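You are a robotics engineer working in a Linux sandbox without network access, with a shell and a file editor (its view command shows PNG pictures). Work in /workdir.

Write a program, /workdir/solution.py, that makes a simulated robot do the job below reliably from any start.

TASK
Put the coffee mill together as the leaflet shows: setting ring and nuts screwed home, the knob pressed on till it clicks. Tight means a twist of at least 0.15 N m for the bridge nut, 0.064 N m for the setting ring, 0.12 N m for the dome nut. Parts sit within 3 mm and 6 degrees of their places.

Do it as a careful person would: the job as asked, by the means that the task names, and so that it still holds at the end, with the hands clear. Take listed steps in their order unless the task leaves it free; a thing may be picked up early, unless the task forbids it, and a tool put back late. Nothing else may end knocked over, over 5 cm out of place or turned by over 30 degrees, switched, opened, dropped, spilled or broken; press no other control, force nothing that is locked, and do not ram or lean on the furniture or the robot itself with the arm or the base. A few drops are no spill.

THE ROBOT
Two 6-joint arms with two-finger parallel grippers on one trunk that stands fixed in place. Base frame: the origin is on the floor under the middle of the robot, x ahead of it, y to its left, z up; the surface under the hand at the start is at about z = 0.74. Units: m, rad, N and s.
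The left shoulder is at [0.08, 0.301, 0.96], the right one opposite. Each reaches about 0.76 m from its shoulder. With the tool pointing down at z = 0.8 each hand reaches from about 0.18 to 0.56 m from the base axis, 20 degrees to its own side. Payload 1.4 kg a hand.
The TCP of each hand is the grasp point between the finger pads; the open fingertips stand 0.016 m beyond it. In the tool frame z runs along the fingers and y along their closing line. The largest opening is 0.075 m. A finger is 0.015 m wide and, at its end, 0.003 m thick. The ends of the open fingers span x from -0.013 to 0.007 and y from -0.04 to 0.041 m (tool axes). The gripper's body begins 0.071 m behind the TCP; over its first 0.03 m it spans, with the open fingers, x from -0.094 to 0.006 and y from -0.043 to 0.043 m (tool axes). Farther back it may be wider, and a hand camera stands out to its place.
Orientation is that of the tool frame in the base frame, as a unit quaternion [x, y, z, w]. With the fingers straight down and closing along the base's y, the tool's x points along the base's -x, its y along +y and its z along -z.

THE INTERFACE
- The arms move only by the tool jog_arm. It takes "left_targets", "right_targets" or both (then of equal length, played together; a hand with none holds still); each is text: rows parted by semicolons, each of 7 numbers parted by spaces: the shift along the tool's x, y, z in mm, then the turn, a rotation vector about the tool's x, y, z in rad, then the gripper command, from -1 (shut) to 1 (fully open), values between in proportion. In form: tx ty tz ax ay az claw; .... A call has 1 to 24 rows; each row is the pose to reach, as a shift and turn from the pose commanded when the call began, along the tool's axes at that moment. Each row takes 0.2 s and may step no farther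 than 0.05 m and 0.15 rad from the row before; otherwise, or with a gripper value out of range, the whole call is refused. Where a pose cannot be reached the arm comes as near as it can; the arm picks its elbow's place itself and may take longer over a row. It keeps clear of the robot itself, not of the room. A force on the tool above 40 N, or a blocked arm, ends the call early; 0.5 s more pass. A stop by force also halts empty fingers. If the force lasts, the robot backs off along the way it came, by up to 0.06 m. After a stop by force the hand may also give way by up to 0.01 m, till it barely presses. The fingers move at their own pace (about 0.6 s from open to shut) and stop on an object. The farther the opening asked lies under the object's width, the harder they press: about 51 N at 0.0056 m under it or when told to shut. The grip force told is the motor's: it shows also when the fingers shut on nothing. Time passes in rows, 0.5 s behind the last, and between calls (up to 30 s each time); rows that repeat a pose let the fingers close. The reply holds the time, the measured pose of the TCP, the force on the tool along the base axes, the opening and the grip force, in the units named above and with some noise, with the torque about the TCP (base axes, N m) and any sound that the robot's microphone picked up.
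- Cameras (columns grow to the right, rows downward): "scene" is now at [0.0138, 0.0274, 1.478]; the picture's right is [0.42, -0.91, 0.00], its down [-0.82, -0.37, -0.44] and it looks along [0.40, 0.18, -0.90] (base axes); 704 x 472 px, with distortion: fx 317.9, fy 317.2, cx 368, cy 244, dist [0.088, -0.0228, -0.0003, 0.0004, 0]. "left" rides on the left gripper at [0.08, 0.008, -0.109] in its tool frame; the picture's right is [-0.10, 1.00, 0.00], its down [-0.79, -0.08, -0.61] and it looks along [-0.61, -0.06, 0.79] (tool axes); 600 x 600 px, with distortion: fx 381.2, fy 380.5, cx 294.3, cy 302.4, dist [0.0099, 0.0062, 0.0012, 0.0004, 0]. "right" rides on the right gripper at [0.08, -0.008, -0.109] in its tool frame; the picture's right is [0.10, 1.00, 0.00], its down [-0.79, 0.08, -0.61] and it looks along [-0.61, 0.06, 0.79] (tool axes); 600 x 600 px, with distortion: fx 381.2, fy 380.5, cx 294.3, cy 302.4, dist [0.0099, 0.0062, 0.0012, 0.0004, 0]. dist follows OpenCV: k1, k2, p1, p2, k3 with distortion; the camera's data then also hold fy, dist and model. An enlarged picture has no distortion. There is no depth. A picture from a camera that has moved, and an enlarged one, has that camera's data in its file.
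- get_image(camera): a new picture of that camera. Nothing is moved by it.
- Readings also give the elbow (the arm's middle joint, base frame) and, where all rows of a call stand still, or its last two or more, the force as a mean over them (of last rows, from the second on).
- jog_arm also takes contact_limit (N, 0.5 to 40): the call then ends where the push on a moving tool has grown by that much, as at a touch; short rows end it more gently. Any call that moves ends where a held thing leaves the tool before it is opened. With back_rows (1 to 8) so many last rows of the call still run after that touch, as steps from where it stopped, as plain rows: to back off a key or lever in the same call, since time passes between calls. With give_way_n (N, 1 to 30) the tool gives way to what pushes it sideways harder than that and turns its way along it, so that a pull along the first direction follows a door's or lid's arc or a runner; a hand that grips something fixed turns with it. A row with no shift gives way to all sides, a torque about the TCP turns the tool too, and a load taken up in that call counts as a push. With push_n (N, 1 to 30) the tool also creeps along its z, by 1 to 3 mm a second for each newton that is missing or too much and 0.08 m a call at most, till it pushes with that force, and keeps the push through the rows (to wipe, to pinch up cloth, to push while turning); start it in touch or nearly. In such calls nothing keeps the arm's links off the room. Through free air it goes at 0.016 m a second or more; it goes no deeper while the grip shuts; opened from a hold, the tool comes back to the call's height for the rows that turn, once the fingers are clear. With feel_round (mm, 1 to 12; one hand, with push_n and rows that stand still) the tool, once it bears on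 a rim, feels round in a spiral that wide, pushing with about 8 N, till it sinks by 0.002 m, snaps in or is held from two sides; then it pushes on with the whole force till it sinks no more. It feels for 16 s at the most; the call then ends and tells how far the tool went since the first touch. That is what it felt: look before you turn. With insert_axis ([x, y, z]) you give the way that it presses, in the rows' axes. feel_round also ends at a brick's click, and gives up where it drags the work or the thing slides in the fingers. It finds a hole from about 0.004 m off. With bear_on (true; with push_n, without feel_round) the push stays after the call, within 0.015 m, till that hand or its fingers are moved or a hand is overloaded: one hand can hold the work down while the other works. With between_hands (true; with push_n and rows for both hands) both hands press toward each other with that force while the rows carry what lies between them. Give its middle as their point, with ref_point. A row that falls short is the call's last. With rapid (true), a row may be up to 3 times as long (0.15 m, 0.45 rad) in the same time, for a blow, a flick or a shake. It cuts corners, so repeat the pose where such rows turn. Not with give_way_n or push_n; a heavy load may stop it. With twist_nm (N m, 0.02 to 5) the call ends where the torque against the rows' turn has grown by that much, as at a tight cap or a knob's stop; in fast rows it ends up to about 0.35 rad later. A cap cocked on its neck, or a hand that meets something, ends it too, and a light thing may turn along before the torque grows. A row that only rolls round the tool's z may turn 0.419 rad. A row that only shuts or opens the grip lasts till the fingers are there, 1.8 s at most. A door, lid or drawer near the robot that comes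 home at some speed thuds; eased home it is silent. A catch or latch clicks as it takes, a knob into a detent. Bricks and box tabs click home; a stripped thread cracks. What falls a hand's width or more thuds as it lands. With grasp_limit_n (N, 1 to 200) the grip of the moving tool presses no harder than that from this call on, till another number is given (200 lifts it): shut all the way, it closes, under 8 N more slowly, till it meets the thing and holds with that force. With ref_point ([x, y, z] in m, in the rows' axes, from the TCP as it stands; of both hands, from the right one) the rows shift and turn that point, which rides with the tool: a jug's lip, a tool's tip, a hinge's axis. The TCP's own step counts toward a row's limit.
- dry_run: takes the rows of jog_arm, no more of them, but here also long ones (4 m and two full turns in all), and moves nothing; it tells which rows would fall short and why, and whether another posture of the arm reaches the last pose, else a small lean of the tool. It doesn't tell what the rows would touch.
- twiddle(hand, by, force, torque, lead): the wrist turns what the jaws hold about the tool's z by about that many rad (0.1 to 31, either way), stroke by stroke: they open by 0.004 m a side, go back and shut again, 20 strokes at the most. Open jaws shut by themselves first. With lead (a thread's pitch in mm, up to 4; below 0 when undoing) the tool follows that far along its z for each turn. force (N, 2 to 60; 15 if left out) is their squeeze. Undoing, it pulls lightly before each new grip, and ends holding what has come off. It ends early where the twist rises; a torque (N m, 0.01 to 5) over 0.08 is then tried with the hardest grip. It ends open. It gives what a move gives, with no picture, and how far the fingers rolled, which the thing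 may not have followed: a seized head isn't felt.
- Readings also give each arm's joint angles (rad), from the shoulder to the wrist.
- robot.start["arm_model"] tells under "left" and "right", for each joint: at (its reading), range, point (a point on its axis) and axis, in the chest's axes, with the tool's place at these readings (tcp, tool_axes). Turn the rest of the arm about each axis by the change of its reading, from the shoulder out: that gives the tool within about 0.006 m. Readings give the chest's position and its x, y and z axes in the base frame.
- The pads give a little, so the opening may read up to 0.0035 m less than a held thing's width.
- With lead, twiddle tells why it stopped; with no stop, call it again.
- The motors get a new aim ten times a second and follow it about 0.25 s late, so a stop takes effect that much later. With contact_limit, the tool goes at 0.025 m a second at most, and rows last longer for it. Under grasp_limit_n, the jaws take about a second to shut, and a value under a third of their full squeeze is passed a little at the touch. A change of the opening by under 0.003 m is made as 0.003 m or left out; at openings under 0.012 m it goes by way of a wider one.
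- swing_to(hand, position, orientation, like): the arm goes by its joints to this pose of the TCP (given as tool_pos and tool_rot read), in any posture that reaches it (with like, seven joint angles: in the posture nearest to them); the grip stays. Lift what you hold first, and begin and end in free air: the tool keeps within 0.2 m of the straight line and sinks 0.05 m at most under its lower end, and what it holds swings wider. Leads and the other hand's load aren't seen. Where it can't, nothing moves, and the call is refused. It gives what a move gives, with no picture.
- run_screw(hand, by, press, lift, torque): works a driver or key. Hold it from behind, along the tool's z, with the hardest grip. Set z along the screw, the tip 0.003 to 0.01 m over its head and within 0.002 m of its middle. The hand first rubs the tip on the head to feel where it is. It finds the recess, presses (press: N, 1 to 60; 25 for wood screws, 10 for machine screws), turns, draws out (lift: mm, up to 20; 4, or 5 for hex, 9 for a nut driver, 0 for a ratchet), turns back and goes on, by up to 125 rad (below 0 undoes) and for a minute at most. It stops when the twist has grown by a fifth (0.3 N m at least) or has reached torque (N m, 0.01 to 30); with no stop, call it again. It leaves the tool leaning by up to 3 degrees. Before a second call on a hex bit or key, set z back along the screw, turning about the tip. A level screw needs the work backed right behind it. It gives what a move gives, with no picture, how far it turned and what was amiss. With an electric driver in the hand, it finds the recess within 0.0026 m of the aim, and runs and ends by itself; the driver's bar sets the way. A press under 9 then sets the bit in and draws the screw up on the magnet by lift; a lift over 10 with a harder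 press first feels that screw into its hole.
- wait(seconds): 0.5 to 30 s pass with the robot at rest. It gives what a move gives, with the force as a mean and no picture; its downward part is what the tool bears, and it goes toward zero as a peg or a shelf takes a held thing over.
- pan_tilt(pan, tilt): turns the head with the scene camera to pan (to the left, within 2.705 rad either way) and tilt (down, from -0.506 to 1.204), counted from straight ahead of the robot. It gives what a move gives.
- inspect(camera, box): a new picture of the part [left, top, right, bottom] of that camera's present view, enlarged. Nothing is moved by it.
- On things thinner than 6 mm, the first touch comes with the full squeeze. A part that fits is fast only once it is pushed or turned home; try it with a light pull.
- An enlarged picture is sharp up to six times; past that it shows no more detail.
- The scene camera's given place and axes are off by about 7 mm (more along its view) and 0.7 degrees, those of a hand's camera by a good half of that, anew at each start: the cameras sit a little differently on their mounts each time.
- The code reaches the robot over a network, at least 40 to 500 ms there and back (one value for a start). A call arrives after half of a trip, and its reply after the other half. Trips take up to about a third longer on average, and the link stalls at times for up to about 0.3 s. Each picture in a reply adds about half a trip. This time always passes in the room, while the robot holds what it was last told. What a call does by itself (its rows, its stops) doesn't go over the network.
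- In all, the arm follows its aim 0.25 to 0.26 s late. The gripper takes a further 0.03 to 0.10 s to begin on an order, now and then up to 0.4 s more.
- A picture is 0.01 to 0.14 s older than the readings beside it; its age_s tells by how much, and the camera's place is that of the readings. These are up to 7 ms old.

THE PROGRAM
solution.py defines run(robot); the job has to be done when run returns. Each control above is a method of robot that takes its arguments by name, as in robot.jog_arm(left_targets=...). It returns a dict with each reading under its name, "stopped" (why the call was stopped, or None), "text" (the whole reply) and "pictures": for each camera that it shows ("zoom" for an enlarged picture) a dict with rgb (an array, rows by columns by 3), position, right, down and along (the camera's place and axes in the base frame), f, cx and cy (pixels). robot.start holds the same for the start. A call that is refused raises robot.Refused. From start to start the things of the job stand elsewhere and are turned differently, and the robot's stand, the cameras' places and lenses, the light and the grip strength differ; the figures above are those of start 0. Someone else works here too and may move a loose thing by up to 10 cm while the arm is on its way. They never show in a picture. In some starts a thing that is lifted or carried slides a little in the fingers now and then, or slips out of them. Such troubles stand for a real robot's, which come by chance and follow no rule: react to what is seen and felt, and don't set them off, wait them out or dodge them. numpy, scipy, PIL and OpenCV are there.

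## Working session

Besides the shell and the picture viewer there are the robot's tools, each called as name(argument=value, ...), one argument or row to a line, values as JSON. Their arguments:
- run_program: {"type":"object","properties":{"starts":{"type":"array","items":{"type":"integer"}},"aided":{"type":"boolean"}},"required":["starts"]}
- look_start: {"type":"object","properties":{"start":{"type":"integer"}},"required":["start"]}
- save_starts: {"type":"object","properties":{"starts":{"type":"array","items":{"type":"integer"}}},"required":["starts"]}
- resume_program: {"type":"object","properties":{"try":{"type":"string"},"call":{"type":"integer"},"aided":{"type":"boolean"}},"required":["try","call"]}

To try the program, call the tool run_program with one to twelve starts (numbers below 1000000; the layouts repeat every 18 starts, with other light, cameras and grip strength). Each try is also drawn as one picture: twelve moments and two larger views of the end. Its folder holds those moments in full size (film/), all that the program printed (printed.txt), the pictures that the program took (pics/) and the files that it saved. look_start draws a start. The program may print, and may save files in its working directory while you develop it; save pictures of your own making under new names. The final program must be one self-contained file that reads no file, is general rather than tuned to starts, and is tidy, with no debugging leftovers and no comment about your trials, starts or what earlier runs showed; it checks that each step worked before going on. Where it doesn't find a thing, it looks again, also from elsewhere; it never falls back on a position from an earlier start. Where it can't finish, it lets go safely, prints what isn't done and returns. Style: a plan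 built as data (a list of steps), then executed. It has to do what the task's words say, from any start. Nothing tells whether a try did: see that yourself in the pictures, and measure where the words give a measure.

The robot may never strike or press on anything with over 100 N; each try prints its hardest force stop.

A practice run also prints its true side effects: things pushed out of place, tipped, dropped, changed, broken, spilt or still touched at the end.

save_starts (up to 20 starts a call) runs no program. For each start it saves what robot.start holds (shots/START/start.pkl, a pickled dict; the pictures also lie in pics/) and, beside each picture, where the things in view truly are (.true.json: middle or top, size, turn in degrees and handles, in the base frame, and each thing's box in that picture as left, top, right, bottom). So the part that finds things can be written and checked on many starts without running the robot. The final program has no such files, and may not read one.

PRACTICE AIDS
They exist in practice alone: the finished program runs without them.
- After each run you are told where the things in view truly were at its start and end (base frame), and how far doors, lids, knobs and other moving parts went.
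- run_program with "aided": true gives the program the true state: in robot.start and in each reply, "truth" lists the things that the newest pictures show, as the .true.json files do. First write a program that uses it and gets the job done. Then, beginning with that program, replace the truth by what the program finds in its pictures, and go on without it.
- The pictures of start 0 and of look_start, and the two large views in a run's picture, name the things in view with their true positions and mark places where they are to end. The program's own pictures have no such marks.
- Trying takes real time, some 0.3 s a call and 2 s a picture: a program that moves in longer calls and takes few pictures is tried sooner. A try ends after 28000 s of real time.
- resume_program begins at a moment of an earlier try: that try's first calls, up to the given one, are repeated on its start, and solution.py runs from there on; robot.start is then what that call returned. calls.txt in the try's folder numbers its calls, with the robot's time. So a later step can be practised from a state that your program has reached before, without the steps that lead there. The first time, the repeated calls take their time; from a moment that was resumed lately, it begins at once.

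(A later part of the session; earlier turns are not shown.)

```bash
cd /workdir && cat src/40_shapes.py src/42_hand.py src/45_rest.py src/50_belief.py src/55_match.py src/60_arm.py
```

```text
# ---------------------------------------------------------------- what the things look like (mm)

def case_shape():
    plate, hole, seat = rounded(123.7, 123.7, 6.0, 7), circle(17.5), circle(22.4)
    top = [level(hole, 57.8), level(plate, 57.8), level(plate, 71.8), level(seat, 71.9), level(seat, 61.9),
           level(hole, 61.9), level(hole, 57.8)]
    pillars = [('brass', lathe([(5.7, 71.8), (5.7, 108.1), (0, 108.1)], 20, (x, 0))) for x in (-51, 51)]
    studs = [('steel', lathe([(2.7, 108.1), (2.7, 127.3), (1.9, 128.4), (0, 128.4)], 16, (x, 0))) for x in (-51, 51)]
    wood = [slab(rounded(126.6, 126.6, 1.0), 2.6, 9.8), block(-54.6, -45.4, -54.6, 54.6, 9.8, 57.8),
            block(45.4, 54.6, -54.6, 54.6, 9.8, 57.8), block(-45.4, 45.4, 45.4, 54.5, 9.8, 57.8), np.array(top)]
    bar = ('black', block(-45, 45, -8.8, 8.8, 53, 57.7))
    return Shape([('walnut', piece) for piece in wood] + pillars + studs + [bar], [level(circle(4.7), 57.8)])


def drawer_shape():
    outer, inner = rounded(87.6, 94.5) + (0, 13.3), rounded(78.0, 89.7) + (0, 10.9)
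    box = capped(level(outer, 0.2), level(outer, 37.5), level(inner, 37.5), level(inner, 5.0))
    knob = lathe([(4.0, 0), (4.0, 10.4), (8.9, 10.4), (8.9, 19.9), (0, 19.9)], 20) @ rot((np.pi / 2, 0, 0)).T
    return Shape([('walnut', block(-49.6, 49.6, -41.2, -34.0, 0.3, 43.5)), ('brass', knob + (0, -41.2, 24.0)),
                  ('oak', box)])


def bridge_shape():
    a = np.linspace(-np.pi / 2, np.pi / 2, 9)
    b = np.linspace(0.75, np.pi - 0.75, 8)
    half = np.vstack([np.c_[np.cos(a), np.sin(a)] * 10.8 + (51, 0), np.c_[np.cos(b), np.sin(b)] * 15.85])
    holes = [circle(7.6), circle(3.8, 16, (-51, 0)), circle(3.8, 16, (51, 0))]
    return Shape([('black', slab(np.vstack([half, -half]), 0.5, 7.7))], [level(hole, 7.7) for hole in holes])


def crank_shape():
    return Shape([('black', lathe([(0, 0.2), (11.8, 0.2), (11.8, 9.5), (0, 9.5)])),
                  ('black', block(10, 76, -5.7, 5.7, 5.2, 8.4)),
                  ('black', lathe([(0, 5.2), (8.9, 5.2), (8.9, 9.0), (0, 9.0)], 24, (82, 0))),
                  ('steel', lathe([(2.7, 9.0), (2.7, 26.6), (0, 26.6)], 16, (82, 0)))],
                 [level(rounded(6.1, 6.1), 9.5)])


def board_shape(*fixtures):
    return Shape([('pine', piece) for piece in (slab(rounded(279.3, 299.7), 0.2, 9.6), *fixtures)])


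def peg(x, y, *profile):
    return lathe([*profile, (0, profile[-1][1])], 16, (x, y))


def turned(paint, profile):
    return Shape([(paint, profile)], turned=True)


SHAPES = {
    'case': case_shape(),
    'drawer': drawer_shape(),
    'ring burr': turned('steel', lathe([(15.0, 0), (21.8, 0), (21.8, 17.4), (21.3, 17.9), (18.7, 17.9), (15.0, 0)], 36)),
    'spindle': turned('steel', lathe([(0, 0), (4.0, 0), (4.0, 5.0), (13.5, 5.0), (13.5, 10.0), (6.7, 27.0), (3.9, 27.0),
                                      (3.9, 82.2), (3.1, 83.0), (3.1, 94.1), (2.4, 94.1), (2.4, 103.2), (0, 103.2)], 20)),
    'funnel': turned('brass', lathe([(22.6, 0.3), (26.0, 0.3), (26.0, 8.5), (41.8, 35.8), (39.7, 35.8), (22.6, 8.7),
                                     (22.6, 0.3)], 44)),
    'bridge': bridge_shape(),
    'bush': turned('copper', lathe([(4.4, 0.2), (6.9, 0.2), (6.9, 6.2), (10.9, 6.2), (10.9, 14.0), (10.3, 14.8),
                                    (4.4, 14.8), (4.4, 0.2)])),
    'bridge nut': turned('brass', tube(3.5, 9.6, 10.9, 0.6)),
    'thrust washer': turned('red', tube(4.6, 14.0, 1.9)),
    'setting ring': turned('brass', tube(4.3, 17.5, 8.9, 0.7)),
    'lock washer': turned('steel', tube(4.6, 11.9, 1.8)),
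    'crank': crank_shape(),
    'dome nut': turned('steel', lathe([(0, 0), (8.6, 0), (8.6, 12.2), (4.0, 15.8), (0, 15.8)])),
    'knob': turned('walnut', lathe([(0, 0.2), (8.4, 0.2), (9.0, 6.6), (13.5, 21.0), (13.8, 23.6), (11.5, 31.2),
                                    (5.8, 33.9), (0, 34.8)])),
    'left board': board_shape(lathe([(9, 9.6), (9, 17), (4.5, 17), (4.5, 9.6)], 16, (70, 25)),
                              block(28, 36, -86, -46, 9.6, 19), block(88, 96, -86, -46, 9.6, 19)),
    'right board': board_shape(peg(-14, 92, (8, 9.6), (8, 19), (3.5, 19), (3.5, 22)),
                               peg(-92, 4, (8, 9.6), (8, 19), (3.5, 19), (3.5, 22)), peg(-92, 92, (3.5, 9.6), (3.5, 22)),
                               block(-18, -10, -16, 24, 9.6, 19), block(44, 52, -10, 18, 9.6, 24)),
    'leaflet': Shape([('paper', capped(*(np.array([(x, -96.5, 0), (x, 96.5, 0), (x, 0, 265)], float)
                                         for x in (-210, 210))))]),
}
NAMES = [name for kind in SHAPES for name in ((kind + ' 1', kind + ' 2') if kind == 'bridge nut' else (kind,))]
# What the heavier things weigh in the hand (kg), and where (mm). The case is never lifted.
MASSES = {'case': (0.0, (0, 0, 0)), 'drawer': (0.08, (0, 0, 15)), 'ring burr': (0.08, (0, 0, 8)), 'spindle': (0.08, (0, 0, 27)),
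          'funnel': (0.08, (0, 0, 20)), 'bridge': (0.1, (0, 0, 4)), 'setting ring': (0.06, (0, 0, 4)),
          'crank': (0.05, (27, 0, 7))}
# ---------------------------------------------------------------- the hand and what it takes up (tool axes)

TIP = 0.016
WIDEST = 0.075
# Sections of a finger in mm: z, far edge, near edge, inner bevel, thickness at the near and far edge, bevel's start.
FINGER = np.array([(-71, -94, 7.2, 5, 25, 25, -17), (-60, -94, 7.2, 5, 25, 25, -17), (-52, -73, 7.8, 4.7, 21.4, 23.2, -17),
                   (-41, -50, 7.2, 2.6, 18.5, 19.5, -14), (-28, -36.8, 7.2, 2.2, 13, 13.7, -8.3),
                   (-11, -25.6, 6.8, 1.2, 6.3, 6.3, 0.3), (0, -19, 6.5, 0.5, 4.8, 4.5, 5.9),
                   (14.8, -6.3, 6.4, 0.7, 2.2, 2.2, 6), (16, -3.5, 4.8, 0.1, 1.3, 1.8, 3.5)], float)
# Boxes (low and high corner): palm, wrist motors, the camera's strut, the camera.
HOUSINGS = np.array([[(-95, -50, -101), (7, 50, -71)], [(-76, -32, -200), (-12, 32, -101)],
                     [(-20, -15, -130), (80, 15, -104)], [(70, -24, -135), (103, 24, -101)]]) * MM
PLATE = Shape([('black', block(-100, 150, -450, 450, 810, 893))])
PALM = Shape([('black', block(-95, 8, -58, 58, -101, -68))])
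SHELL = Shape([('black', block(*(box / MM).T.ravel())) for box in HOUSINGS])
LINKS = [(radius, Shape([('black', lathe([(0, -40), (radius / MM, -40), (radius / MM, length / MM + 40),
                                          (0, length / MM + 40)], 8))]))
         for radius, length in ((0.05, UPPER_ARM), (0.045, norm(FOREARM)), (0.042, WRIST))]


def fingers_shape(opening):
    sections = [np.array([(far, 0), (start, 0), (near, bevel), (near, thick), (far, thick_far)]) + (0, opening / 2 / MM)
                for _, far, near, bevel, thick, thick_far, start in FINGER]
    return Shape([('black', capped(*(level((s * (1, side))[::side], z) for s, z in zip(sections, FINGER[:, 0]))))
                  for side in (-1, 1)])


def box_distance(points, low, high):
    return np.linalg.norm(np.maximum(np.maximum(low - points, points - high), 0), axis=-1)


def finger_distance(points, opening):
    """About how far points (tool axes) are from the fingers."""
    x, y, z = points.T
    far, thick = (np.interp(z, FINGER[:, 0] * MM, FINGER[:, k] * MM) for k in (1, 5))
    across = np.abs(y) - opening / 2
    outside = [np.maximum(z - TIP, -0.071 - z), np.maximum((far - x) * 0.72, x - 0.007),
               np.maximum(-across, (across - thick) * 0.95)]
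    return np.linalg.norm(np.maximum(outside, 0), axis=0) + np.minimum(np.max(outside, 0), 0)


def hand_corners(opening):
    """Points on the fingers' edges, and the corners of the housings."""
    z = np.array([16, 14.8, 8, 0, -11, -28, -44, -60])
    far, near, thick = (np.interp(z, FINGER[:, 0], FINGER[:, k]) for k in (1, 2, 5))
    fingers = [np.c_[x, side * (opening / 2 / MM + y), z] * MM for x in (far, near) for y in (0 * z, thick) for side in (-1, 1)]
    boxes = [(x, y, z) for box in HOUSINGS for x in box[:, 0] for y in box[:, 1] for z in box[:, 2]]
    return np.vstack(fingers), np.array(boxes)
# ---------------------------------------------------------------- how things lie

# Turned things that can lie on their side, and by how much their axis is then off the vertical (degrees).
LYING = {'spindle': 96.8, 'bush': 90, 'bridge nut': 90, 'setting ring': 90, 'dome nut': 88, 'knob': 74, 'ring burr': 90}


def lying(kind):
    """The pose of a thing on its side, with its middle over the origin."""
    T = turn(y=np.radians(LYING[kind]))
    T[:3, 3] = -apply(T, SHAPES[kind].centre)[0], 0, -apply(T, SHAPES[kind].corners)[:, 2].min()
    return T
# ---------------------------------------------------------------- what is known, and how well

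class Frame:
    """A pose, and how a change in each of the unknowns would nudge it."""

    def __init__(self, T, J):
        self.T, self.J = T, J

    def __matmul__(self, local):
        T = self.T @ local
        J = self.J.copy()
        J[:3] -= skew(T[:3, 3] - self.T[:3, 3]) @ self.J[3:]
        return Frame(T, J)

    def seen_from(self, other):
        local = inv(other.T) @ self.T
        return Frame(local, twice(other.T[:3, :3].T) @ (self.J - (other @ local).J))


def twice(R):
    return np.kron(np.eye(2), R)


def spread(*deviations):
    return np.diag(np.square(np.hstack(deviations)))


class Belief:
    """One Kalman filter over all unknown poses and calibrations."""

    ROOM = 240

    def __init__(self):
        self.values, self.slots = {}, {}
        self.P = np.zeros((self.ROOM, self.ROOM))

    def put(self, name, value, covariance):
        """Set an unknown afresh, independent of all others."""
        if name not in self.slots:
            first = max((s.stop for s in self.slots.values()), default=0)
            self.slots[name] = slice(first, first + len(covariance))
        s = self.slots[name]
        self.values[name] = value
        self.P[s] = self.P[:, s] = 0
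        self.P[s, s] = covariance

    def blur(self, name, covariance, keep=1.0):
        s = self.slots[name]
        if keep < 1:
            self.values[name] = self.values[name] * keep
            self.P[s] *= keep
            self.P[:, s] *= keep
        self.P[s, s] += covariance

    def fixed(self, T):
        return Frame(T, np.zeros((6, self.ROOM)))

    def follow(self, parent, name):
        """The frame that the unknown pose of this name makes within its parent."""
        frame = parent @ self.values[name]
        frame.J[:, self.slots[name]] += twice(parent.T[:3, :3])
        return frame

    def replace(self, name, frame):
        """Let the unknown pose of this name be a frame derived from the others."""
        s = self.slots[name]
        rows = frame.J @ self.P
        own = rows @ frame.J.T
        self.P[s], self.P[:, s] = rows, rows.T
        self.P[s, s] = own
        self.values[name] = frame.T

    def doubt(self, frame):
        return frame.J @ self.P @ frame.J.T

    def learn(self, J, information, pull):
        """Take in a measurement of J times the unknowns: its information, and that times the surprise."""
        PJ = self.P @ J.T
        gain = PJ @ np.linalg.inv(np.eye(len(J)) + information @ J @ PJ)
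        step = gain @ pull
        self.P -= gain @ information @ PJ.T
        self.P = (self.P + self.P.T) / 2
        for name, value in self.values.items():
            change = step[self.slots[name]]
            self.values[name] = nudged(value, change) if value.ndim == 2 else value + change

    def observe(self, J, surprise, deviations):
        weights = np.diag(1 / np.square(deviations))
        self.learn(J, weights, weights @ surprise)
# ---------------------------------------------------------------- fitting a shape to a picture

class Trace:
    """The visible edges of a shape at T (camera's frame), and how a nudge of T would move them across themselves."""

    def __init__(self, view, shape, T, others, count=160):
        self.view, self.shape = view, shape
        self.points, self.edges, self.rim = outline(view, shape, T, others, count)
        self.move(T)

    def move(self, T):
        view, shape = self.view, self.shape
        self.T = T
        there = apply(T, self.points)
        self.pixels = view.pixels(there)
        self.normals = edge_normals(view, shape, T, self.points, self.edges)
        self.zoom = view.f / max(np.median(there[:, 2]), 0.03) if len(there) else 1.0
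        push = np.c_[self.normals, -(self.normals * there[:, :2]).sum(1) / there[:, 2]] * view.f / there[:, 2:]
        twist = np.cross(there - T[:3, 3], push)
        if shape.turned:
            twist -= np.outer(twist @ T[:3, 2], T[:3, 2])
        swell = (push * (unit(shape.sides[self.edges].sum(1)) @ T[:3, :3].T)).sum(1)
        self.slopes = np.c_[push, twist, swell]


class Fit:
    """A shape drawn onto the edges of a picture, beginning at start. It is expected at mean, with that doubt.

    A seventh unknown lets the shape swell a little, so that bevels and glare do not pass for distance."""

    def __init__(self, view, shape, start, mean, doubt, others, width):
        stiffness = np.linalg.inv(np.pad(doubt, (0, 1)) + spread([2e-5] * 3, [2e-4] * 3, 1.5e-4))
        trace = Trace(view, shape, start, others)
        self.T, self.quality, self.trace = start, 0.0, trace
        finest = max(0.8, 0.16 * MM * trace.zoom)
        widths = np.geomspace(max(width, finest), finest, 2 + int(2 * np.log2(max(width / finest, 1))))
        for k, width in enumerate(widths):
            if k and k == len(widths) - 2:
                trace = Trace(view, shape, self.T, others)
            if len(trace.points) < 12:
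                return
            trace.move(self.T)
            J = trace.slopes
            offsets, strengths = peaks(view.contrast(trace.pixels, trace.normals, int(3 * width + 2)))
            home, step = np.r_[gap(self.T, mean), 0], np.zeros(7)
            for _ in range(4):
                near = strengths * np.exp(-0.5 * ((offsets - (J @ step)[:, None]) / width) ** 2)
                total = near.sum(1)
                found, trust = (near * offsets).sum(1) / (total + 1e-12), total / (total + 0.15)
                weights = trust * min(0.25, 16 / len(J)) / width ** 2
                information, pull = J.T @ (J * weights[:, None]), J.T @ (weights * found)
                step = np.linalg.solve(information * 8 + stiffness, pull * 8 + stiffness @ home)
            self.T = nudged(self.T, step[:6])
        self.trace, self.hits = trace, near.max(1)
        self.quality = float(self.hits.mean())
        share = information[:6, 6] / (information[6, 6] + stiffness[6, 6])
        self.information = information[:6, :6] - np.outer(share, information[6, :6])
        self.pull = pull[:6] - share * pull[6] - self.information @ home[:6]
        moved = np.linalg.solve(self.information + stiffness[:6, :6], self.pull)
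        self.surprise = float(moved @ stiffness[:6, :6] @ moved)

    def merit(self):
        return self.quality - 0.006 * self.surprise if self.quality else -1.0


def likely_starts(view, trace, doubt, count=3):
    """Poses within the doubt at which the traced edges lie best on those of the picture."""
    T, pixels = trace.T, trace.pixels
    there = apply(T, trace.points)
    centre = there.mean(0)
    flat = np.c_[np.eye(2), -centre[:2] / centre[2]] * view.f / centre[2]
    slide = flat @ np.c_[np.eye(3), -skew(centre - T[:3, 3])]
    scatter = slide @ doubt @ slide.T + np.eye(2)
    gain = doubt @ slide.T @ np.linalg.inv(scatter)
    sizes, ways = np.linalg.eigh(doubt - gain @ slide @ doubt)
    root = ways * np.sqrt(np.maximum(sizes, 0))
    _, bends, modes = np.linalg.svd(trace.slopes[:, :6] @ root / np.sqrt(len(pixels)), full_matrices=False)
    scale = min(1.0, 1 / (trace.shape.grain * trace.zoom) * 1.3, 3.0 / max(bends[0], 1e-3))
    steps = [np.linspace(-2.4, 2.4, n + 1)[:-1] + 2.4 / n for n in np.clip(bends[:3] * scale, 0, 3).round().astype(int) * 2 + 1]
    reach = np.minimum(np.sqrt(np.diag(scatter)) * 3.5 + 2, 200)
    edges = EdgeMap(view, pixels.min(0) - reach - 3 * bends[0], pixels.max(0) + reach + 3 * bends[0], scale)
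    reach = np.ceil(reach * scale).astype(int)
    shifts = np.stack(np.meshgrid(*(np.arange(-r, r + 1) / scale for r in reach)), -1)
    unlikely = 0.006 * np.einsum('ijk,kl,ijl->ij', shifts, np.linalg.inv(scatter), shifts)
    some = np.linspace(0, len(pixels) - 1, min(len(pixels), 70)).astype(int)
    found = []
    for amounts in itertools.product(*steps):
        bend = root @ modes[:3].T @ amounts
        score = edges.slide(view.pixels(apply(nudged(T, bend), trace.points[some])), trace.normals[some], reach)
        score = score - unlikely - 0.006 * np.dot(amounts, amounts)
        found += [(score[at], bend + gain @ shifts[at]) for at in summits(score, count)]
    found.sort(key=lambda item: -item[0])
    kept = []
    for score, nudge in found:
        apart = (np.sqrt(np.mean((trace.slopes[:, :6] @ (nudge - other)) ** 2)) * scale > 1.6 for other in kept)
        if len(kept) < count and score > found[0][0] - 0.12 and all(apart):
            kept.append(nudge)
    return [nudged(T, nudge) for nudge in kept], 1.6 / scale


def summits(score, count):
    """Where a table has its highest local maxima."""
    score = np.ascontiguousarray(score, np.float32)
    rows, columns = np.nonzero(score >= cv2.dilate(score, np.ones((5, 5), np.uint8)))
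    best = np.argsort(-score[rows, columns])[:count]
    return list(zip(rows[best], columns[best]))


def match(view, shape, T, doubt, others):
    """The best fit of a shape that is expected at T (camera's frame), or None if too little of it shows."""
    trace = Trace(view, shape, T, others)
    if len(trace.points) < 16:
        return None
    slopes = trace.slopes[:, :6]
    width = 1.5 * np.sqrt(np.mean(((slopes @ doubt) * slopes).sum(1)))
    starts = [T]
    if width > max(2.0, 0.6 * shape.grain * trace.zoom):
        starts, width = likely_starts(view, trace, doubt)
    return max((Fit(view, shape, start, T, doubt, others, width) for start in starts), key=Fit.merit)
# ---------------------------------------------------------------- an arm as it really stands

# How far a joint's command must run ahead of it before it moves (rad), how hard it then pulls (N m / rad),
# and how far it moves the tool (m / rad).
STICKING = np.array([3.8, 13.0, 7.5, 4.5, 6.3, 6.8]) * 1e-3
STIFFNESS = np.array([80.0, 80.0, 80.0, 10.0, 10.0, 10.0])
LEVERS = np.array([0.4, 0.4, 0.35, 0.25, 0.17, 0.08])
DRIFT = spread([0.7 * MM] * 3, [0.003] * 3)


class Arm:
    """The readings of one arm, and its true pose as learnt from pictures.

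    The joints are off by a constant, by their give under weight and by their play; what is left over drifts."""

    def __init__(self, hand, start, belief):
        self.hand, self.belief = hand, belief
        self.q = joint_angles(hand, start['arm_model'][hand]['at'])
        self.aim = forward(hand, self.q)
        self.lead = np.zeros(6)
        self.opening = self.asked = WIDEST
        self.load = self.grip = None
        self.mount = inv(self.aim) @ camera_pose(start['pictures'][hand])
        belief.put(hand + ' foot', shift(*foot(hand)), spread([3 * MM] * 3, [0.01] * 3))
        belief.put(hand + ' joints', np.r_[np.zeros(6), 1, 0.5, 4, 4, np.full(3, 3), np.full(6, -1.2)] * 1e-3,
                   spread([0.015] * 3, [0.035] * 3, 0.003, 0.003, 0.01, 0.01, [0.005] * 3, [0.0015] * 6))
        belief.put(hand + ' tool', pose(), spread([1.5 * MM] * 3, [0.008] * 3))
        belief.put(hand + ' drift', np.zeros(6), DRIFT)
        belief.put(hand + ' camera', self.mount, spread([3.5 * MM] * 3, [0.006] * 3))

    def read(self, T):
        """Take note of a reading of the tool's pose."""
        q = inverse(self.hand, T)
        moved = norm((q - self.q) * LEVERS)
        if moved > 0.4 * MM:
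            keep = np.exp(-moved / 0.12 - 0.1)
            self.belief.blur(self.hand + ' drift', DRIFT * (1 - keep ** 2), keep)
        self.q, self.lead = q, inverse(self.hand, self.aim) - q - self.sag(q)

    def sag(self, q):
        """How much farther the joints must be told to go to bear the load."""
        if not self.load:
            return np.zeros(6)
        mass, middle = MASSES.get(self.load.kind, (0.02, (0, 0, 0)))
        lever = forward(self.hand, q)[:3, :3] @ apply(self.load.local, np.array(middle) * MM)
        return jacobian(self.hand, q).T @ np.r_[UP, np.cross(lever, UP)] * mass * 9.81 / STIFFNESS

    def frame(self, q=None):
        """Where the tool truly is at these readings."""
        hand, belief = self.hand, self.belief
        q = self.q if q is None else q
        weight = weight_torques(hand, q)
        errors = np.c_[np.eye(6), np.diag(weight)[:, 1:5], np.diag(np.tanh(weight / 0.15))[:, 3:],
                       np.diag(np.clip(self.lead / STICKING * 1.3, -1, 1))]
        q = q + errors @ belief.values[hand + ' joints']
        base = belief.follow(belief.fixed(pose()), hand + ' foot')
        frame = base @ (shift(*-foot(hand)) @ forward(hand, q))
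        frame.J[:, belief.slots[hand + ' joints']] += jacobian(hand, q) @ errors
        frame = belief.follow(frame, hand + ' tool')
        frame.J[:, belief.slots[hand + ' drift']] += np.eye(6)
        return Frame(nudged(frame.T, belief.values[hand + ' drift']), frame.J)

    @property
    def T(self):
        return self.frame().T

    def camera(self):
        return self.belief.follow(self.frame(), self.hand + ' camera')

    def solve(self, T):
        """The readings at which the tool truly is at T."""
        q = inverse(self.hand, T)
        for _ in range(3):
            q = inverse(self.hand, nudged(forward(self.hand, q), gap(self.frame(q).T, T)))
        return q

    def solids(self):
        T, (_, points, _) = self.T, skeleton(self.hand, self.q)
        links = [(shape, pose(swing(UP, unit(b - a)), a)) for (_, shape), a, b in zip(LINKS, points[1:], points[2:])]
        return [(fingers_shape(self.opening), T), (PALM, T), (SHELL, T), *links]
```

```bash
cd /workdir && cat src/62_world.py src/65_rig.py src/70_eyes.py
```

```text
# ---------------------------------------------------------------- the things on the table

TABLE, BOARD = 0.74, 0.01


class Body:
    """A thing whose pose is kept within its parent: the room (None), the arm that holds it, or the case."""

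    def __init__(self, name, kind, belief):
        self.name, self.kind, self.belief = name, kind, belief
        self.shape = SHAPES[kind]
        self.cloud = self.shape.cloud()
        if kind in BOARDS:
            self.cloud = self.cloud[self.cloud[:, 2] > BOARD]
        self.parent, self.known = None, False

    def frame(self):
        return self.belief.follow(self.parent.frame() if self.parent else self.belief.fixed(pose()), self.name)

    @property
    def T(self):
        return self.frame().T

    @property
    def local(self):
        return self.belief.values[self.name]

    def put(self, T, doubt, parent=None):
        self.belief.put(self.name, T, doubt)
        self.parent, self.known = parent, True

    def hand_to(self, parent):
        frame = self.frame()
        self.belief.replace(self.name, frame.seen_from(parent.frame()) if parent else frame)
        self.parent = parent

    def respin(self, by):
        """Count the turn of a round body from elsewhere."""
        self.belief.values[self.name] = self.local @ turn(z=by)

    def unsettle(self, shifts, turns, about=None):
        """It may have moved by about this much (m, rad) along its parent's axes, turning about a point of its own."""
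        arm = np.eye(6)
        arm[:3, 3:] = skew(self.local[:3, :3] @ (self.shape.centre if about is None else about))
        self.belief.blur(self.name, arm @ spread(np.broadcast_to(shifts, 3), np.broadcast_to(turns, 3)) @ arm.T)

    def level_at(self, height, deviation=0.2 * MM):
        """It is known to stand upright at this height within its parent."""
        frame = self.belief.follow(self.belief.fixed(pose()), self.name)
        self.belief.observe(frame.J[2:5], np.r_[height - frame.T[2, 3], rotvec(swing(frame.T[:3, 2], UP))[:2]],
                            (deviation, 0.004, 0.004))


BOARDS = ('left board', 'right board')


class World:
    """The arms, the things and the room between them."""

    def __init__(self, start):
        self.belief = Belief()
        self.arms = {hand: Arm(hand, start, self.belief) for hand in SIDES}
        self.bodies = {name: Body(name, name.rstrip(' 12'), self.belief) for name in NAMES}
        self.belief.put('scene camera', pose(), spread(5 * MM, 5 * MM, 9 * MM, [0.01] * 3))

    def __getitem__(self, name):
        return self.bodies[name]

    def known(self, *apart):
        return [body for body in self.bodies.values() if body.known and body not in apart]

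    def floor(self, points, margin=0.002):
        """Height of the table or board under the points; a board counts from margin outside its edges."""
        height = np.full(points.shape[:-1], TABLE)
        for board in (self[name] for name in BOARDS if self[name].known):
            within = np.abs(apply(inv(board.local), points)[..., :2]) < board.shape.high[:2] + margin
            height[within.all(-1)] = TABLE + BOARD
        return height

    def obstacles(self, arm, *apart, arms=True):
        """Points on all that an arm must keep clear of, other than the table and the boards' tops."""
        clouds = [apply(body.T, body.cloud) for body in self.known(arm.load, *apart)]
        clouds += [apply(T, shape.skin[0]) for other in self.arms.values() if arms and other is not arm
                   for shape, T in other.solids()]
        edges = [np.linspace((PLATE.high[0], -0.45, z), (PLATE.high[0], 0.45, z), 60) for z in (0.81, 0.85, 0.893)]
        return np.vstack(clouds + edges)

    def headroom(self, tools, opening):
        """How far the fingers and the housings are above the table, for one tool pose or many."""
        rooms = []
        for corners in hand_corners(opening):
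            points = corners @ np.swapaxes(tools[..., :3, :3], -1, -2) + tools[..., None, :3, 3]
            room = np.minimum(points[..., 2] - self.floor(points), box_distance(points, PLATE.low, PLATE.high) - 0.005)
            rooms.append(room.min(-1))
        return rooms

    def clearance(self, hand, T, opening, obstacles, floor=True):
        """The least gap around the fingers, and around the rest of the arm, with the tool at T."""
        fingers, rest = self.headroom(T, opening)
        fingers = fingers if floor else 1.0
        near = apply(inv(T), obstacles[((obstacles - apply(T, (0, 0, -0.09))) ** 2).sum(1) < 0.19 ** 2])
        fingers = finger_distance(near[near[:, 2] > -0.1], opening).min(initial=fingers)
        near = near[near[:, 2] < -0.03]
        rest = min(box_distance(near, *box).min(initial=rest) for box in HOUSINGS)
        joints = skeleton(hand, inverse(hand, T))[1]
        for (radius, _), a, b in zip(LINKS[1:], joints[2:], joints[3:]):
            tall = obstacles[obstacles[:, 2] > min(a[2], b[2]) - 0.08] - a
            along = np.clip(tall @ (b - a) / norm(b - a) ** 2, 0, 1)
            rest = min(np.linalg.norm(tall - np.outer(along, b - a), axis=1).min(initial=1), b[2] - TABLE - BOARD,
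                       rest + radius) - radius
        return fingers, rest

    def load_clearance(self, shape, T, obstacles):
        corners = apply(T, shape.corners)
        near = obstacles[((obstacles - apply(T, shape.centre)) ** 2).sum(1) < (shape.radius + 0.05) ** 2]
        return box_distance(apply(inv(T), near), shape.low, shape.high).min(initial=(corners[:, 2] - self.floor(corners)).min())
# ---------------------------------------------------------------- driving the robot

class Trouble(Exception):
    """A step has not gone as it should."""


class Rig:
    """The robot's controls, with the joints' friction made up for."""

    def __init__(self, robot, world):
        self.robot, self.world = robot, world
        self.reply = robot.start
        self.squeeze = 200

    def call(self, control, **arguments):
        try:
            reply = getattr(self.robot, control)(**arguments)
        except self.robot.Refused as refusal:
            raise Trouble(f'{control} was refused: {refusal}') from refusal
        self.reply = reply
        self.take_readings()
        return reply

    def take_readings(self):
        for hand, arm in self.world.arms.items():
            told = forward(hand, joint_angles(hand, self.reply[hand + '_joint angles']))
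            arm.read(pose(told[:3, :3], self.reply[hand + '_tool_pos']))
            arm.opening = self.reply[hand + '_width']

    def swing(self, arm, q):
        """Go to these joint angles by the robot's own control, after which its aim is known for certain."""
        aim = forward(arm.hand, q)
        self.call('swing_to', hand=arm.hand, position=aim[:3, 3].tolist(),
                  orientation=Rotation.from_matrix(aim[:3, :3]).as_quat().tolist())
        arm.aim = aim
        self.take_readings()

    def command(self, arm, aims, **options):
        """Play these commanded joint angles, a row each. Tells whether all were played."""
        rows = [arm.aim]
        for q in aims:
            aim = forward(arm.hand, q + arm.sag(q))
            step = gap(rows[-1], aim)
            count = int(max(norm(step[:3]) / 0.048, norm(step[3:]) / 0.146)) + 1
            rows += [nudged(aim, step * ((k + 1) / count - 1)) for k in range(count)]
        for first in range(1, len(rows), 24):
            chunk = rows[first:first + 24]
            steps = [inv(arm.aim) @ T for T in chunk]
            text = ';'.join(' '.join(f'{v:.5f}' for v in (*step[:3, 3] / MM, *rotvec(step[:3, :3]), arm.asked / WIDEST * 2 - 1))
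                            for step in steps)
            reply = self.call('jog_arm', **{arm.hand + '_targets': text}, **options)
            whole = not reply['stopped'] and not any('out of reach' in key for key in reply)
            arm.aim = chunk[-1] if whole else forward(arm.hand, arm.q + arm.sag(arm.q))
            self.take_readings()
            if not whole:
                return False
        return True

    def follow(self, arm, path, pace=1.0, **options):
        """Move the joints through a path of readings, easing in and out."""
        path = np.vstack([arm.q, path])
        lengths = np.maximum(np.linalg.norm(np.diff(path, axis=0) * LEVERS, axis=1) / 0.035,
                             np.abs(np.diff(path, axis=0)).max(1) / 0.14) / pace
        along = np.r_[0, np.cumsum(lengths + 1e-9)]
        count = int(np.ceil(along[-1] + 1.5 * min(along[-1], 1.5)))
        speeds = np.minimum(np.minimum(np.arange(count), np.arange(count)[::-1]) + 1, 3)
        marks = np.cumsum(speeds) / speeds.sum() * along[-1]
        rows = np.array([np.interp(marks, along, joint) for joint in path.T]).T
        aims, lead, last = [], np.clip(arm.lead, -STICKING / 2, STICKING / 2), arm.q
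        for q in rows:
            moves = np.abs(q - last) > 0.0018
            lead = np.where(moves, np.sign(q - last) * STICKING, lead)
            last = np.where(moves, q, last)
            aims.append(last + lead)
        return self.command(arm, aims, **options)

    def nudge(self, arm, change):
        """Turn the joints by a little, first taking up their friction."""
        way = np.sign(change) * (np.abs(change) > 0.001)
        lead = np.where(way, way * np.maximum(way * arm.lead, 0.7 * STICKING) + 0.8 * change,
                        np.clip(arm.lead, -STICKING / 2, STICKING / 2))
        return self.command(arm, [arm.q + lead])

    def settle(self, arm, goal, point=pose(), tolerances=(0.55 * MM, 0.55 * MM, 1.3 * MM, 0.017, 0.017, 0.025)):
        """Bring a frame that rides with the tool to the goal. The wrist does the finest part of it."""
        weights = 1 / np.array(tolerances)
        for _ in range(7):
            T = arm.T
            miss = gap(T @ point, goal) * weights
            if np.abs(miss).max() < 1:
                return True
            J = jacobian(arm.hand, arm.q)
            J[:3] -= skew((T @ point - T)[:3, 3]) @ J[3:]
            J = J * weights[:, None]
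            for reluctance in ((60, 1e4, 1e4, 30, 30, 30), (20, 20, 20, 10, 10, 10)):
                change = np.linalg.solve(J.T @ J + spread(reluctance), J.T @ miss)
                if np.abs(miss - J @ change).max() < 0.75:
                    break
            self.nudge(arm, change)
        return False

    def glide(self, arm, *goals, pace=0.6, **options):
        """Move the tool in straight lines."""
        path, T = [], arm.T
        for goal in goals:
            step = gap(T, goal)
            count = int(max(norm(step[:3]) / 0.012, norm(step[3:]) / 0.1)) + 1
            path += [arm.solve(nudged(T, step * (k + 1) / count)) for k in range(count)]
            T = goal
        return self.follow(arm, np.clip(path, *LIMITS.T), pace, **options)

    def press(self, arm, force, rest=None, rows=3):
        """Lean on what the tool touches with this force (N), from where it stands or from the readings rest."""
        rest = arm.q if rest is None else rest
        torques = jacobian(arm.hand, rest)[:3].T @ force
        aim, last = rest + torques / STIFFNESS + STICKING * np.tanh(torques / STIFFNESS / STICKING), arm.q + arm.lead
        return self.command(arm, np.linspace(last, aim, rows + 1)[1:])

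    def relax(self, arm):
        """Stop leaning on anything."""
        self.command(arm, np.linspace(arm.q + arm.lead, arm.q, 3)[1:])

    def grip(self, arm, opening, squeeze=200):
        """Set the fingers' opening, or shut them with that force."""
        arm.asked = min(opening, WIDEST)
        self.command(arm, [arm.q + arm.lead], grasp_limit_n=squeeze)

    def travel(self, arm, q, opening=None):
        """Go to these readings by a free way: straight if that is clear, else over the top."""
        world, hand = self.world, arm.hand
        obstacles = world.obstacles(arm)
        error = inv(forward(hand, arm.q)) @ arm.T, inv(forward(hand, q)) @ arm.frame(q).T
        wide = max(arm.opening, opening or 0)

        def room(q, share):
            T = forward(hand, q) @ nudged(error[0], gap(*error) * share)
            gaps = world.clearance(hand, T, wide, obstacles)
            return min(*gaps, world.load_clearance(arm.load.shape, T @ arm.load.local, obstacles) if arm.load else 1)

        def shortfall(path):
            steps = [np.linspace(a, b, int(np.abs((b - a) * LEVERS).sum() / 0.015) + 2)[1:] for a, b in zip(path, path[1:])]
            steps = np.vstack(steps)
            ends = np.minimum(*(np.abs((steps - end) * LEVERS).sum(1) * 0.2 + least
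                                for end, least in zip((path[0], path[-1]), at_ends)))
            worst = 0.0
            for k in np.argsort(np.abs(np.arange(len(steps)) - len(steps) / 2)):
                worst = max(worst, min(0.025, ends[k]) - room(steps[k], k / len(steps)))
                if worst >= best[0]:
                    break
            return worst

        at_ends = room(arm.q, 0) - 0.002, room(q, 1) - 0.002
        best = (0.02, None)
        for path in self.ways(hand, arm.q, q):
            best = min(best, (shortfall(path), path), key=lambda item: item[0])
            if best[0] <= 0:
                break
        if best[0] > 0.012:
            raise Trouble(f'no free way for the {hand} arm')
        arm.asked = arm.asked if opening is None else min(opening, WIDEST)
        if not self.follow(arm, best[1][1:], 0.8 if arm.load else 1.1):
            raise Trouble(f'the {hand} arm was stopped on its way')

    @staticmethod
    def ways(hand, start, end):
        """Paths between two sets of joint angles, from the most direct to the most cautious."""
        def raised(q, height, inward):
            T = forward(hand, q)
            out = unit((T[:3, 3] - foot(hand)) * (1, 1, 0))
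            T[:3, 3] += UP * max(height - T[2, 3], 0) - out * inward
            lifted = inverse(hand, T)
            return np.clip(lifted, LIMITS[:, 0] + 0.06, LIMITS[:, 1] - 0.06)

        yield [start, end]
        for inward in (0.0, 0.07, 0.15):
            for height in (0.84, 0.89, 0.94, 0.99, 1.04):
                up, over = raised(start, height, inward), raised(end, height, inward)
                yield [start, up, over, end]
                yield [start, raised(start, height, 0), up, np.r_[over[0], up[1:]], over, raised(end, height, 0), end]

    def park(self, arm):
        """Fold an arm away to its own side, out of the head's view."""
        q = np.array([-SIDES[arm.hand] * 1.5, -0.1, 1.85, 1.3, 0.0, 0.0])
        if np.abs(q - arm.q).max() > 0.1:
            self.travel(arm, q)
# ---------------------------------------------------------------- looking

class Eyes:
    """Takes pictures and lets the belief learn from them."""

    def __init__(self, rig):
        self.rig, self.world, self.belief = rig, rig.world, rig.world.belief
        self.whole = {camera: View(picture) for camera, picture in rig.robot.start['pictures'].items()}

    def camera(self, view):
        if view.camera == 'scene':
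            return self.belief.follow(self.belief.fixed(view.told), 'scene camera')
        return self.world.arms[view.camera].camera()

    def picture(self, camera, points=None, least=150):
        """A new picture, enlarged around the points if any are given."""
        whole, robot = self.whole[camera], self.rig.robot
        whole.camera = camera
        if points is None:
            view = View(robot.get_image(camera=camera)['pictures'][camera])
        else:
            whole.T = self.camera(whole).T
            pixels = np.clip(whole.project(points), 0, whole.size)
            aspect = whole.size / whole.size[0]
            half = min(max((np.ptp(pixels, axis=0) / aspect).max() * 0.55 + 12, least / 2), whole.size[0] / 2) * aspect
            middle = np.clip((pixels.min(0) + pixels.max(0)) / 2, half, whole.size - half)
            view = View(robot.inspect(camera=camera, box=np.r_[middle - half, middle + half].astype(int).tolist())
                        ['pictures']['zoom'])
        view.camera, whole.told = camera, view.told
        if camera != 'scene':
            arm = self.world.arms[camera]
            arm.read(view.told @ inv(arm.mount))
        view.T = self.camera(view).T
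        return view

    def blinds(self, view):
        """The parts of the robot that may hide something in a view."""
        solids = [(PLATE, pose())]
        for hand, arm in self.world.arms.items():
            solids += arm.solids()[:2 if hand == view.camera else None]
        return solids

    def in_the_way(self, view, body, blinds):
        back = inv(view.T)
        return [(shape, back @ T) for shape, T in blinds + [(other.shape, other.T) for other in self.world.known(body)]]

    def measure(self, view, body, blinds, least=0.4):
        """Fit a body to a view and learn from it. Returns the fit if it was good."""
        frame = body.frame().seen_from(self.camera(view))
        fit = match(view, body.shape, frame.T, self.belief.doubt(frame), self.in_the_way(view, body, blinds))
        if fit is None or fit.quality < least or fit.surprise > 30:
            return None
        self.belief.learn(frame.J, fit.information, fit.pull)
        view.T = self.camera(view).T
        return fit

    def take_in(self, view, apart=()):
        """Learn from all known things that show in a view. Returns the good fits by body."""
        blinds, shown = self.blinds(view), []
        for body in self.world.known(self.world['leaflet'], *apart):
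            pixels = view.project(apply(body.T, body.shape.skin[0]))
            pixels = pixels[view.within(pixels)]
            if len(pixels) > (8 if body.kind in BOARDS else 60):
                shown.append((body.kind in BOARDS, -np.ptp(pixels, axis=0).sum() * len(pixels), body.name))
        fits = {self.world[name]: self.measure(view, self.world[name], blinds) for _, _, name in sorted(shown)}
        return {body: fit for body, fit in fits.items() if fit}

    def look(self, arm, *bodies):
        """Look at these bodies with a hand's camera. Returns the good fits by body."""
        points = np.vstack([apply(body.T, body.shape.corners) for body in bodies]) if bodies else None
        return self.take_in(self.picture(arm.hand, points, 200))

    def find_fingers(self, arm):
        """Learn from the fingers' outline how the hand's camera really sits."""
        tips = [(x, y, z) for x in (-0.02, 0.007) for y in (-arm.opening / 2, arm.opening / 2) for z in (-0.02, TIP)]
        view = self.picture(arm.hand, apply(arm.T, tips), 230)
        frame = arm.frame().seen_from(arm.camera())
        fit = match(view, fingers_shape(arm.opening), frame.T, self.belief.doubt(frame), [(PALM, frame.T @ shift(z=0.012))])
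        if fit and fit.quality > 0.25:
            self.belief.learn(frame.J, fit.information, fit.pull)
```

```bash
cd /workdir && cat src/75_holds.py src/77_route.py src/80_hands.py
```

```text
# ---------------------------------------------------------------- ways to hold a thing

DOWN = pose(np.diag([-1.0, 1.0, -1.0]))


class Grip:
    """A way to pinch a body. The fingers close along the y axis of place and reach depth (mm) beyond it."""

    def __init__(self, body, place, width, depth, pitch, cost):
        self.place, self.width = place, width * MM
        self.tool = place @ turn(y=pitch) @ DOWN @ shift(z=depth * MM - TIP)
        self.opening = min(self.width + 0.014, WIDEST)
        points = apply(inv(self.tool), body.cloud)
        self.back = min(TIP - points[:, 2].min() + 0.022, 0.065)
        self.room = min(finger_distance(points, self.opening).min(), *(box_distance(points, *box).min() / 3 for box in HOUSINGS))
        self.cost = cost + 2 * short_of(self.room, 0.005)


def short_of(value, enough):
    return np.maximum(1 - value / enough, 0) ** 2


def grips_for(body):
    """Grips at each of a body's places, from above and pitched by up to the most. The first depth is the best."""
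    grips = [Grip(body, pose(rot(way), np.array(at) * MM), width, depth, pitch, cost + 0.25 * rank)
             for places, width, depths, most, cost in PINCHES[body.kind] for at, way in places
             for rank, depth in enumerate(depths) for pitch in np.radians(np.arange(-180, 180, 10)) if abs(pitch) <= most]
    return [grip for grip in grips if grip.room > 0.001]


def on_axis(*heights):
    return [((0, 0, height), (0, 0, 0)) for height in heights]


def both_ways(*places):
    return [(at, rotvec(rot(way) @ rot((0, 0, half)))) for at, way in places for half in (0, np.pi)]


# Where each thing is pinched: places (point and turn), width and depths in mm, the most pitch, and a cost.
PINCHES = {
    'case': [(both_ways(*(((0, y, 68), (0, 0, 0)) for y in (-40, 40))), 43.8, (4,), 0.8, 0)],
    'drawer': [(both_ways(((0, -37.6, 37), (0, 0, 0))), 7.2, (10,), 0.9, 0)],
    'ring burr': [(on_axis(14.5), 43.8, (3.5,), 4, 0), (on_axis(12), 43.8, (5,), 4, 0.6)],
    'spindle': [(on_axis(76), 7.8, (14, 4), 4, 0)],
    'funnel': [(both_ways(((0, 37.2, 30), (-0.535, 0, 0))), 3.0, (9,), 0.9, 0)],
    'bridge': [(both_ways(((0, 0, 4), (0, 0, 0))), 31.7, (6, 3), 0.9, 0)],
    'bush': [(on_axis(11), 21.8, (3.5,), 4, 0)],
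    'bridge nut': [(on_axis(6.5), 19.2, (4.8, 3), 4, 0)],
    'thrust washer': [(on_axis(1), 28.0, (3.5, 0.8), 0.9, 0)],
    'setting ring': [(on_axis(5), 35.0, (3.5,), 4, 0)],
    'lock washer': [(on_axis(1), 23.8, (3.0, 0.8), 0.9, 0)],
    'crank': [(both_ways(((0, 0, 5.5), (0, 0, 0))), 23.6, (4.0,), 0.9, 0)],
    'dome nut': [(on_axis(7.5), 17.2, (5, 3), 4, 0)],
    'knob': [(on_axis(22), 27.2, (7, 4), 4, 0)],
}


def spun(T, count):
    """The pose turned about its own z in even steps."""
    return np.array([T @ turn(z=2 * np.pi * k / count) for k in range(count)])


def levelled(T):
    """The pose turned about its own z until its y is level."""
    return T @ turn(z=np.arctan2(T[2, 1], T[2, 0])) if abs(T[2, 2]) < 0.9995 else T


class Station:
    """Where a body is taken up or let go: any of the poses will do. It comes or leaves along way (m).

    The tool may lean from the vertical by so much."""

    def __init__(self, poses, way=UP * 0.03, lean=np.pi, cost=0.0):
        self.poses, self.way, self.lean, self.cost = np.array(poses), way, lean, cost


class Holds:
    """What it costs an arm to hold a body at a station, by pose and grip. Obstacles are heeded only when needed."""

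    def __init__(self, world, arm, station, grips, obstacles):
        self.world, self.arm, self.station, self.grips, self.obstacles = world, arm, station, grips, obstacles
        self.tools = station.poses[:, None] @ np.array([grip.tool for grip in grips])
        room = np.minimum(*(leeway(inverse(arm.hand, shift(*way) @ self.tools)) for way in (0 * UP, station.way)))
        lean = np.arccos(np.clip(-self.tools[..., 2, 2], -1, 1))
        lowest = (self.tools[..., 2, :3] @ np.vstack(hand_corners(0.0)).T).min(-1) + self.tools[..., 2, 3]
        costs = [grip.cost + station.cost for grip in grips] + 0.8 * lean ** 2 + 2 * short_of(room, 0.25)
        self.costs = np.where((room > 0.01) & (lean <= station.lean) & (lowest > TABLE), costs, np.inf)
        self.checked = np.zeros(self.costs.shape, bool)

    def check(self, at):
        """Add to one hold what its lack of room costs. The others grow a little less promising."""
        world, arm, T, grip = self.world, self.arm, self.tools[at], self.grips[at[1]]
        self.checked[at] = True
        self.costs[~self.checked] += 0.01
        least = np.array([world.headroom(T, grip.opening)[0], 1, 1, 1])
        for stop in (T, T @ shift(z=-0.3 * grip.back), T @ shift(z=-grip.back), shift(*self.station.way) @ T):
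            gaps = world.clearance(arm.hand, stop, grip.opening, self.obstacles, floor=False)
            least[1:] = np.minimum(least[1:], (*gaps, leeway(arm.solve(stop))))
            if (least < (0.0002, 0.0003, 0.006, 0.015)).any():
                self.costs[at] = np.inf
                return
        self.costs[at] += short_of(least, np.array([0.0015, 0.006, 0.03, 0.15])) @ (1, 1.5, 3, 2)

    def best(self):
        """The index of the cheapest hold, or None."""
        while np.isfinite(self.costs.min()):
            at = np.unravel_index(self.costs.argmin(), self.costs.shape)
            if self.checked[at]:
                return at
            self.check(at)
        return None
# ---------------------------------------------------------------- how a thing gets from here to there

CHANGE_OF_GRIP = 2.5


def free_spots(world, body, count=24):
    """Level places on the table or the boards with room around them, and how much room (m)."""
    boards = np.vstack([apply(world[name].T, world[name].shape.corners)[:, :2] for name in BOARDS])
    hull = cv2.convexHull(boards.astype(np.float32))
    grid = [(x, y) for x in np.arange(0.21, 0.56, 0.015) for y in np.arange(-0.3, 0.5, 0.015)]
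    spots = np.array([(*spot, TABLE) for spot in grid if cv2.pointPolygonTest(hull, spot, True) > 0.025])
    ring = level(circle(body.shape.radius + 0.008, 12), 0)
    floors = world.floor(spots[:, None] + ring)
    spots[:, 2] = floors[:, 0]
    spots = spots[np.ptp(floors, axis=1) == 0]
    things = np.vstack([apply(other.T, other.cloud) for other in world.known(body)])
    room = cKDTree(things[:, :2]).query(spots[:, :2])[0] - body.shape.radius
    reach = np.max([np.linalg.norm((spots - foot(hand))[:, :2], axis=1) for hand in SIDES], 0)
    chosen = []
    for k in np.argsort(np.maximum(reach, 0.42) - 2 * np.minimum(room, 0.05)):
        if room[k] > 0.012 and len(chosen) < count and all(norm(spots[k] - spots[j]) > 0.04 for j in chosen):
            chosen.append(k)
    return spots[chosen], room[chosen]


def stages(world, body):
    """Stations at which a body can be put down to be taken up again in another way."""
    shape, found = body.shape, []
    for spot, room in zip(*free_spots(world, body)):
        cost = 2 * short_of(room, 0.05)
        if not shape.turned:
            found += [Station([T], cost=cost) for T in spun(shift(*spot), 8)]
            continue
        if body.kind != 'spindle':
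            found.append(Station(spun(shift(*spot), 24), cost=cost + (3 if 'washer' in body.kind else 0)))
        if body.kind in LYING and (body.kind == 'spindle' or body.T[2, 2] < -0.5):
            found += [Station(spun(T @ lying(body.kind), 2), cost=cost + 0.5) for T in spun(shift(*spot), 8)]
    return found


def route(world, body, goal, hands=tuple(SIDES)):
    """The first leg of the cheapest way to the goal: the arm, its grip, the tool's pose, and where to put the body."""
    grips, arms = grips_for(body), [world.arms[hand] for hand in hands]
    obstacles = world.obstacles(arms[0], body, arms=False)

    def holds(station):
        return [Holds(world, arm, station, grips, obstacles) for arm in arms]

    def cheapest(stops):
        while True:
            table = np.array([[each.costs.min(0) for each in stop] for stop in stops])
            cost, path = shortest(table)
            unchecked = []
            for stop, (arm, grip) in path:
                each = stops[stop][arm]
                unchecked += [(each, at) for at in [(each.costs[:, grip].argmin(), grip)] if not each.checked[at]]
            if np.isinf(cost) or not unchecked:
                return cost, path
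            for each, at in unchecked:
                if not each.checked[at]:
                    each.check(at)

    stops = [holds(Station(spun(levelled(body.T), 24) if body.shape.turned else [body.T])), holds(goal)]
    cost, path = cheapest(stops)
    if cost > CHANGE_OF_GRIP + 1 and body.kind != 'case':
        stops += [holds(stage) for stage in stages(world, body)]
        cost, path = cheapest(stops)
    if np.isinf(cost):
        raise Trouble(f'no way to bring the {body.name} to its place')
    (_, (arm, grip)), (stop, _) = path[:2]
    first = stops[0][arm]
    return arms[arm], grips[grip], first.tools[first.costs[:, grip].argmin(), grip], stops[stop][arm].station


def shortest(table):
    """The cheapest chain of holds from stop 0 to stop 1, given their costs by stop, arm and grip."""
    flat = table.reshape(len(table), -1)
    held, trails = flat[0], [[(0, k)] for k in range(flat.shape[1])]
    best = np.inf, []
    for _ in range(3 if len(flat) > 2 else 1):
        k = (held + flat[1]).argmin()
        best = min(best, (held[k] + flat[1, k], trails[k] + [(1, k)]), key=lambda item: item[0])
        if len(flat) > 2:
            put = held + flat[2:]
            by = put.argmin(1)
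            taken = put.min(1)[:, None] + CHANGE_OF_GRIP + flat[2:]
            held = taken.min(0)
            trails = [trails[by[m]] + [(m + 2, by[m]), (m + 2, k)] for k, m in enumerate(taken.argmin(0))]
    return best[0], [(stop, divmod(k, table.shape[2])) for stop, k in best[1]]
# ---------------------------------------------------------------- taking up and putting down

class Lost(Trouble):
    """A body is not where it was thought to be."""


def stood(T, goal, turned):
    """The goal; for a turned body, with the spin that it has at T."""
    return pose(swing(T[:3, 2], goal[:3, 2]) @ T[:3, :3], goal[:3, 3]) if turned else goal


ROUGH = (1.2 * MM, 1.2 * MM, 3 * MM, 0.025, 0.025, 0.025)


class Hands:
    """Moves things about, watching them all the way."""

    def __init__(self, rig, eyes):
        self.rig, self.eyes, self.world, self.belief = rig, eyes, rig.world, rig.world.belief

    def other(self, arm):
        return next(other for other in self.world.arms.values() if other is not arm)

    def take(self, arm, body, grip, tool, squeeze=40):
        """Close the fingers on a body, with the tool at about this pose."""
        rig, eyes = self.rig, self.eyes
        if body.shape.turned:
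            body.respin(yaw_of(inv(body.T) @ tool @ inv(grip.tool)))
        rig.park(self.other(arm))
        rig.travel(arm, arm.solve(tool @ shift(z=-grip.back)), grip.opening)
        if body not in eyes.look(arm):
            raise Lost(f'the {body.name} is not where it was')
        for back in (grip.back, grip.back - 0.016):
            rig.glide(arm, body.T @ grip.tool @ shift(z=-back))
            eyes.look(arm, body)
        rig.settle(arm, body.T @ grip.tool @ shift(z=-back), tolerances=ROUGH)
        rig.glide(arm, body.T @ grip.tool @ shift(z=-0.001), pace=0.3)
        eyes.look(arm, body)
        rig.settle(arm, body.T @ grip.tool, tolerances=(1.1 * MM, 1.1 * MM, 0.7 * MM, 0.025, 0.025, 0.025))
        rig.grip(arm, 0.0, squeeze)
        if not -0.0045 < arm.opening - grip.width < 0.003:
            rig.grip(arm, grip.opening)
            rig.glide(arm, arm.T @ shift(z=-grip.back))
            raise Lost(f'the fingers did not close on the {body.name} as they should')
        body.hand_to(arm)
        arm.load, arm.grip = body, grip
        body.unsettle((0.3 * MM, 1.5 * MM, 0.3 * MM), (0.04, 0.012, 0.04), grip.place[:3, 3])
        self.between_pads(body, grip)
        if body.kind == 'funnel':
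            body.unsettle(0.5 * MM, 0.1, grip.place[:3, 3])

    def between_pads(self, body, grip):
        """The pads centre what they hold, and square up its flat or straight sides."""
        place = self.belief.follow(self.belief.fixed(pose()), body.name) @ grip.place
        axes = place.T[:3, {'knob': [], 'bridge': [2], 'crank': [2]}.get(body.kind, [0, 2])].T
        self.belief.observe(np.vstack([place.J[1], np.cross(axes, (0, 1, 0)) @ place.J[3:]]),
                            -np.r_[place.T[1, 3], axes[:, 1]], [0.25 * MM] + [0.015] * len(axes))

    def lift(self, arm, height):
        body = arm.load
        self.rig.glide(arm, shift(z=height) @ arm.T, pace=0.4)
        body.unsettle(0.2 * MM, 0.015, arm.grip.place[:3, 3])
        self.eyes.look(arm, body)

    def hold_at(self, arm, station):
        """The best of a station's poses for what an arm holds."""
        body, grip = arm.load, copy.copy(arm.grip)
        grip.tool = inv(body.local)
        holds = Holds(self.world, arm, station, [grip], self.world.obstacles(arm, arms=False))
        at = holds.best()
        if at is None:
            raise Trouble(f'the {body.name} cannot be put there as it is held')
        return station.poses[at[0]]

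    def let_go(self, arm, parent=None):
        body, grip = arm.load, arm.grip
        body.hand_to(parent)
        arm.load = None
        self.rig.grip(arm, grip.opening)
        body.unsettle((0.7 * MM, 0.7 * MM, 1.5 * MM), 0.02)
        self.rig.glide(arm, arm.T @ shift(z=-grip.back), pace=0.4)
        return self.eyes.look(arm, body).get(body)

    def put_down(self, arm, station):
        rig, body = self.rig, arm.load
        goal = self.hold_at(arm, station)
        rig.travel(arm, arm.solve(shift(*station.way) @ goal @ inv(body.local)))
        self.eyes.look(arm)
        for height, pace in ((0.004, 0.4), (-0.002, 0.15)):
            rig.glide(arm, shift(z=height) @ goal @ inv(body.local), pace=pace)
        self.let_go(arm)
        if goal[2, 2] > 0.99 and body.kind != 'crank':
            body.level_at(goal[2, 3])

    def fetch(self, body, station):
        """Get hold of a body in a way that will do at the station, changing hands or grips if need be."""
        for _ in range(5):
            arm, grip, tool, stop = route(self.world, body, station)
            self.take(arm, body, grip, tool)
            self.lift(arm, 0.025)
            if stop is station:
                return arm
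            self.put_down(arm, stop)
        raise Trouble(f'no good hold on the {body.name}')
```

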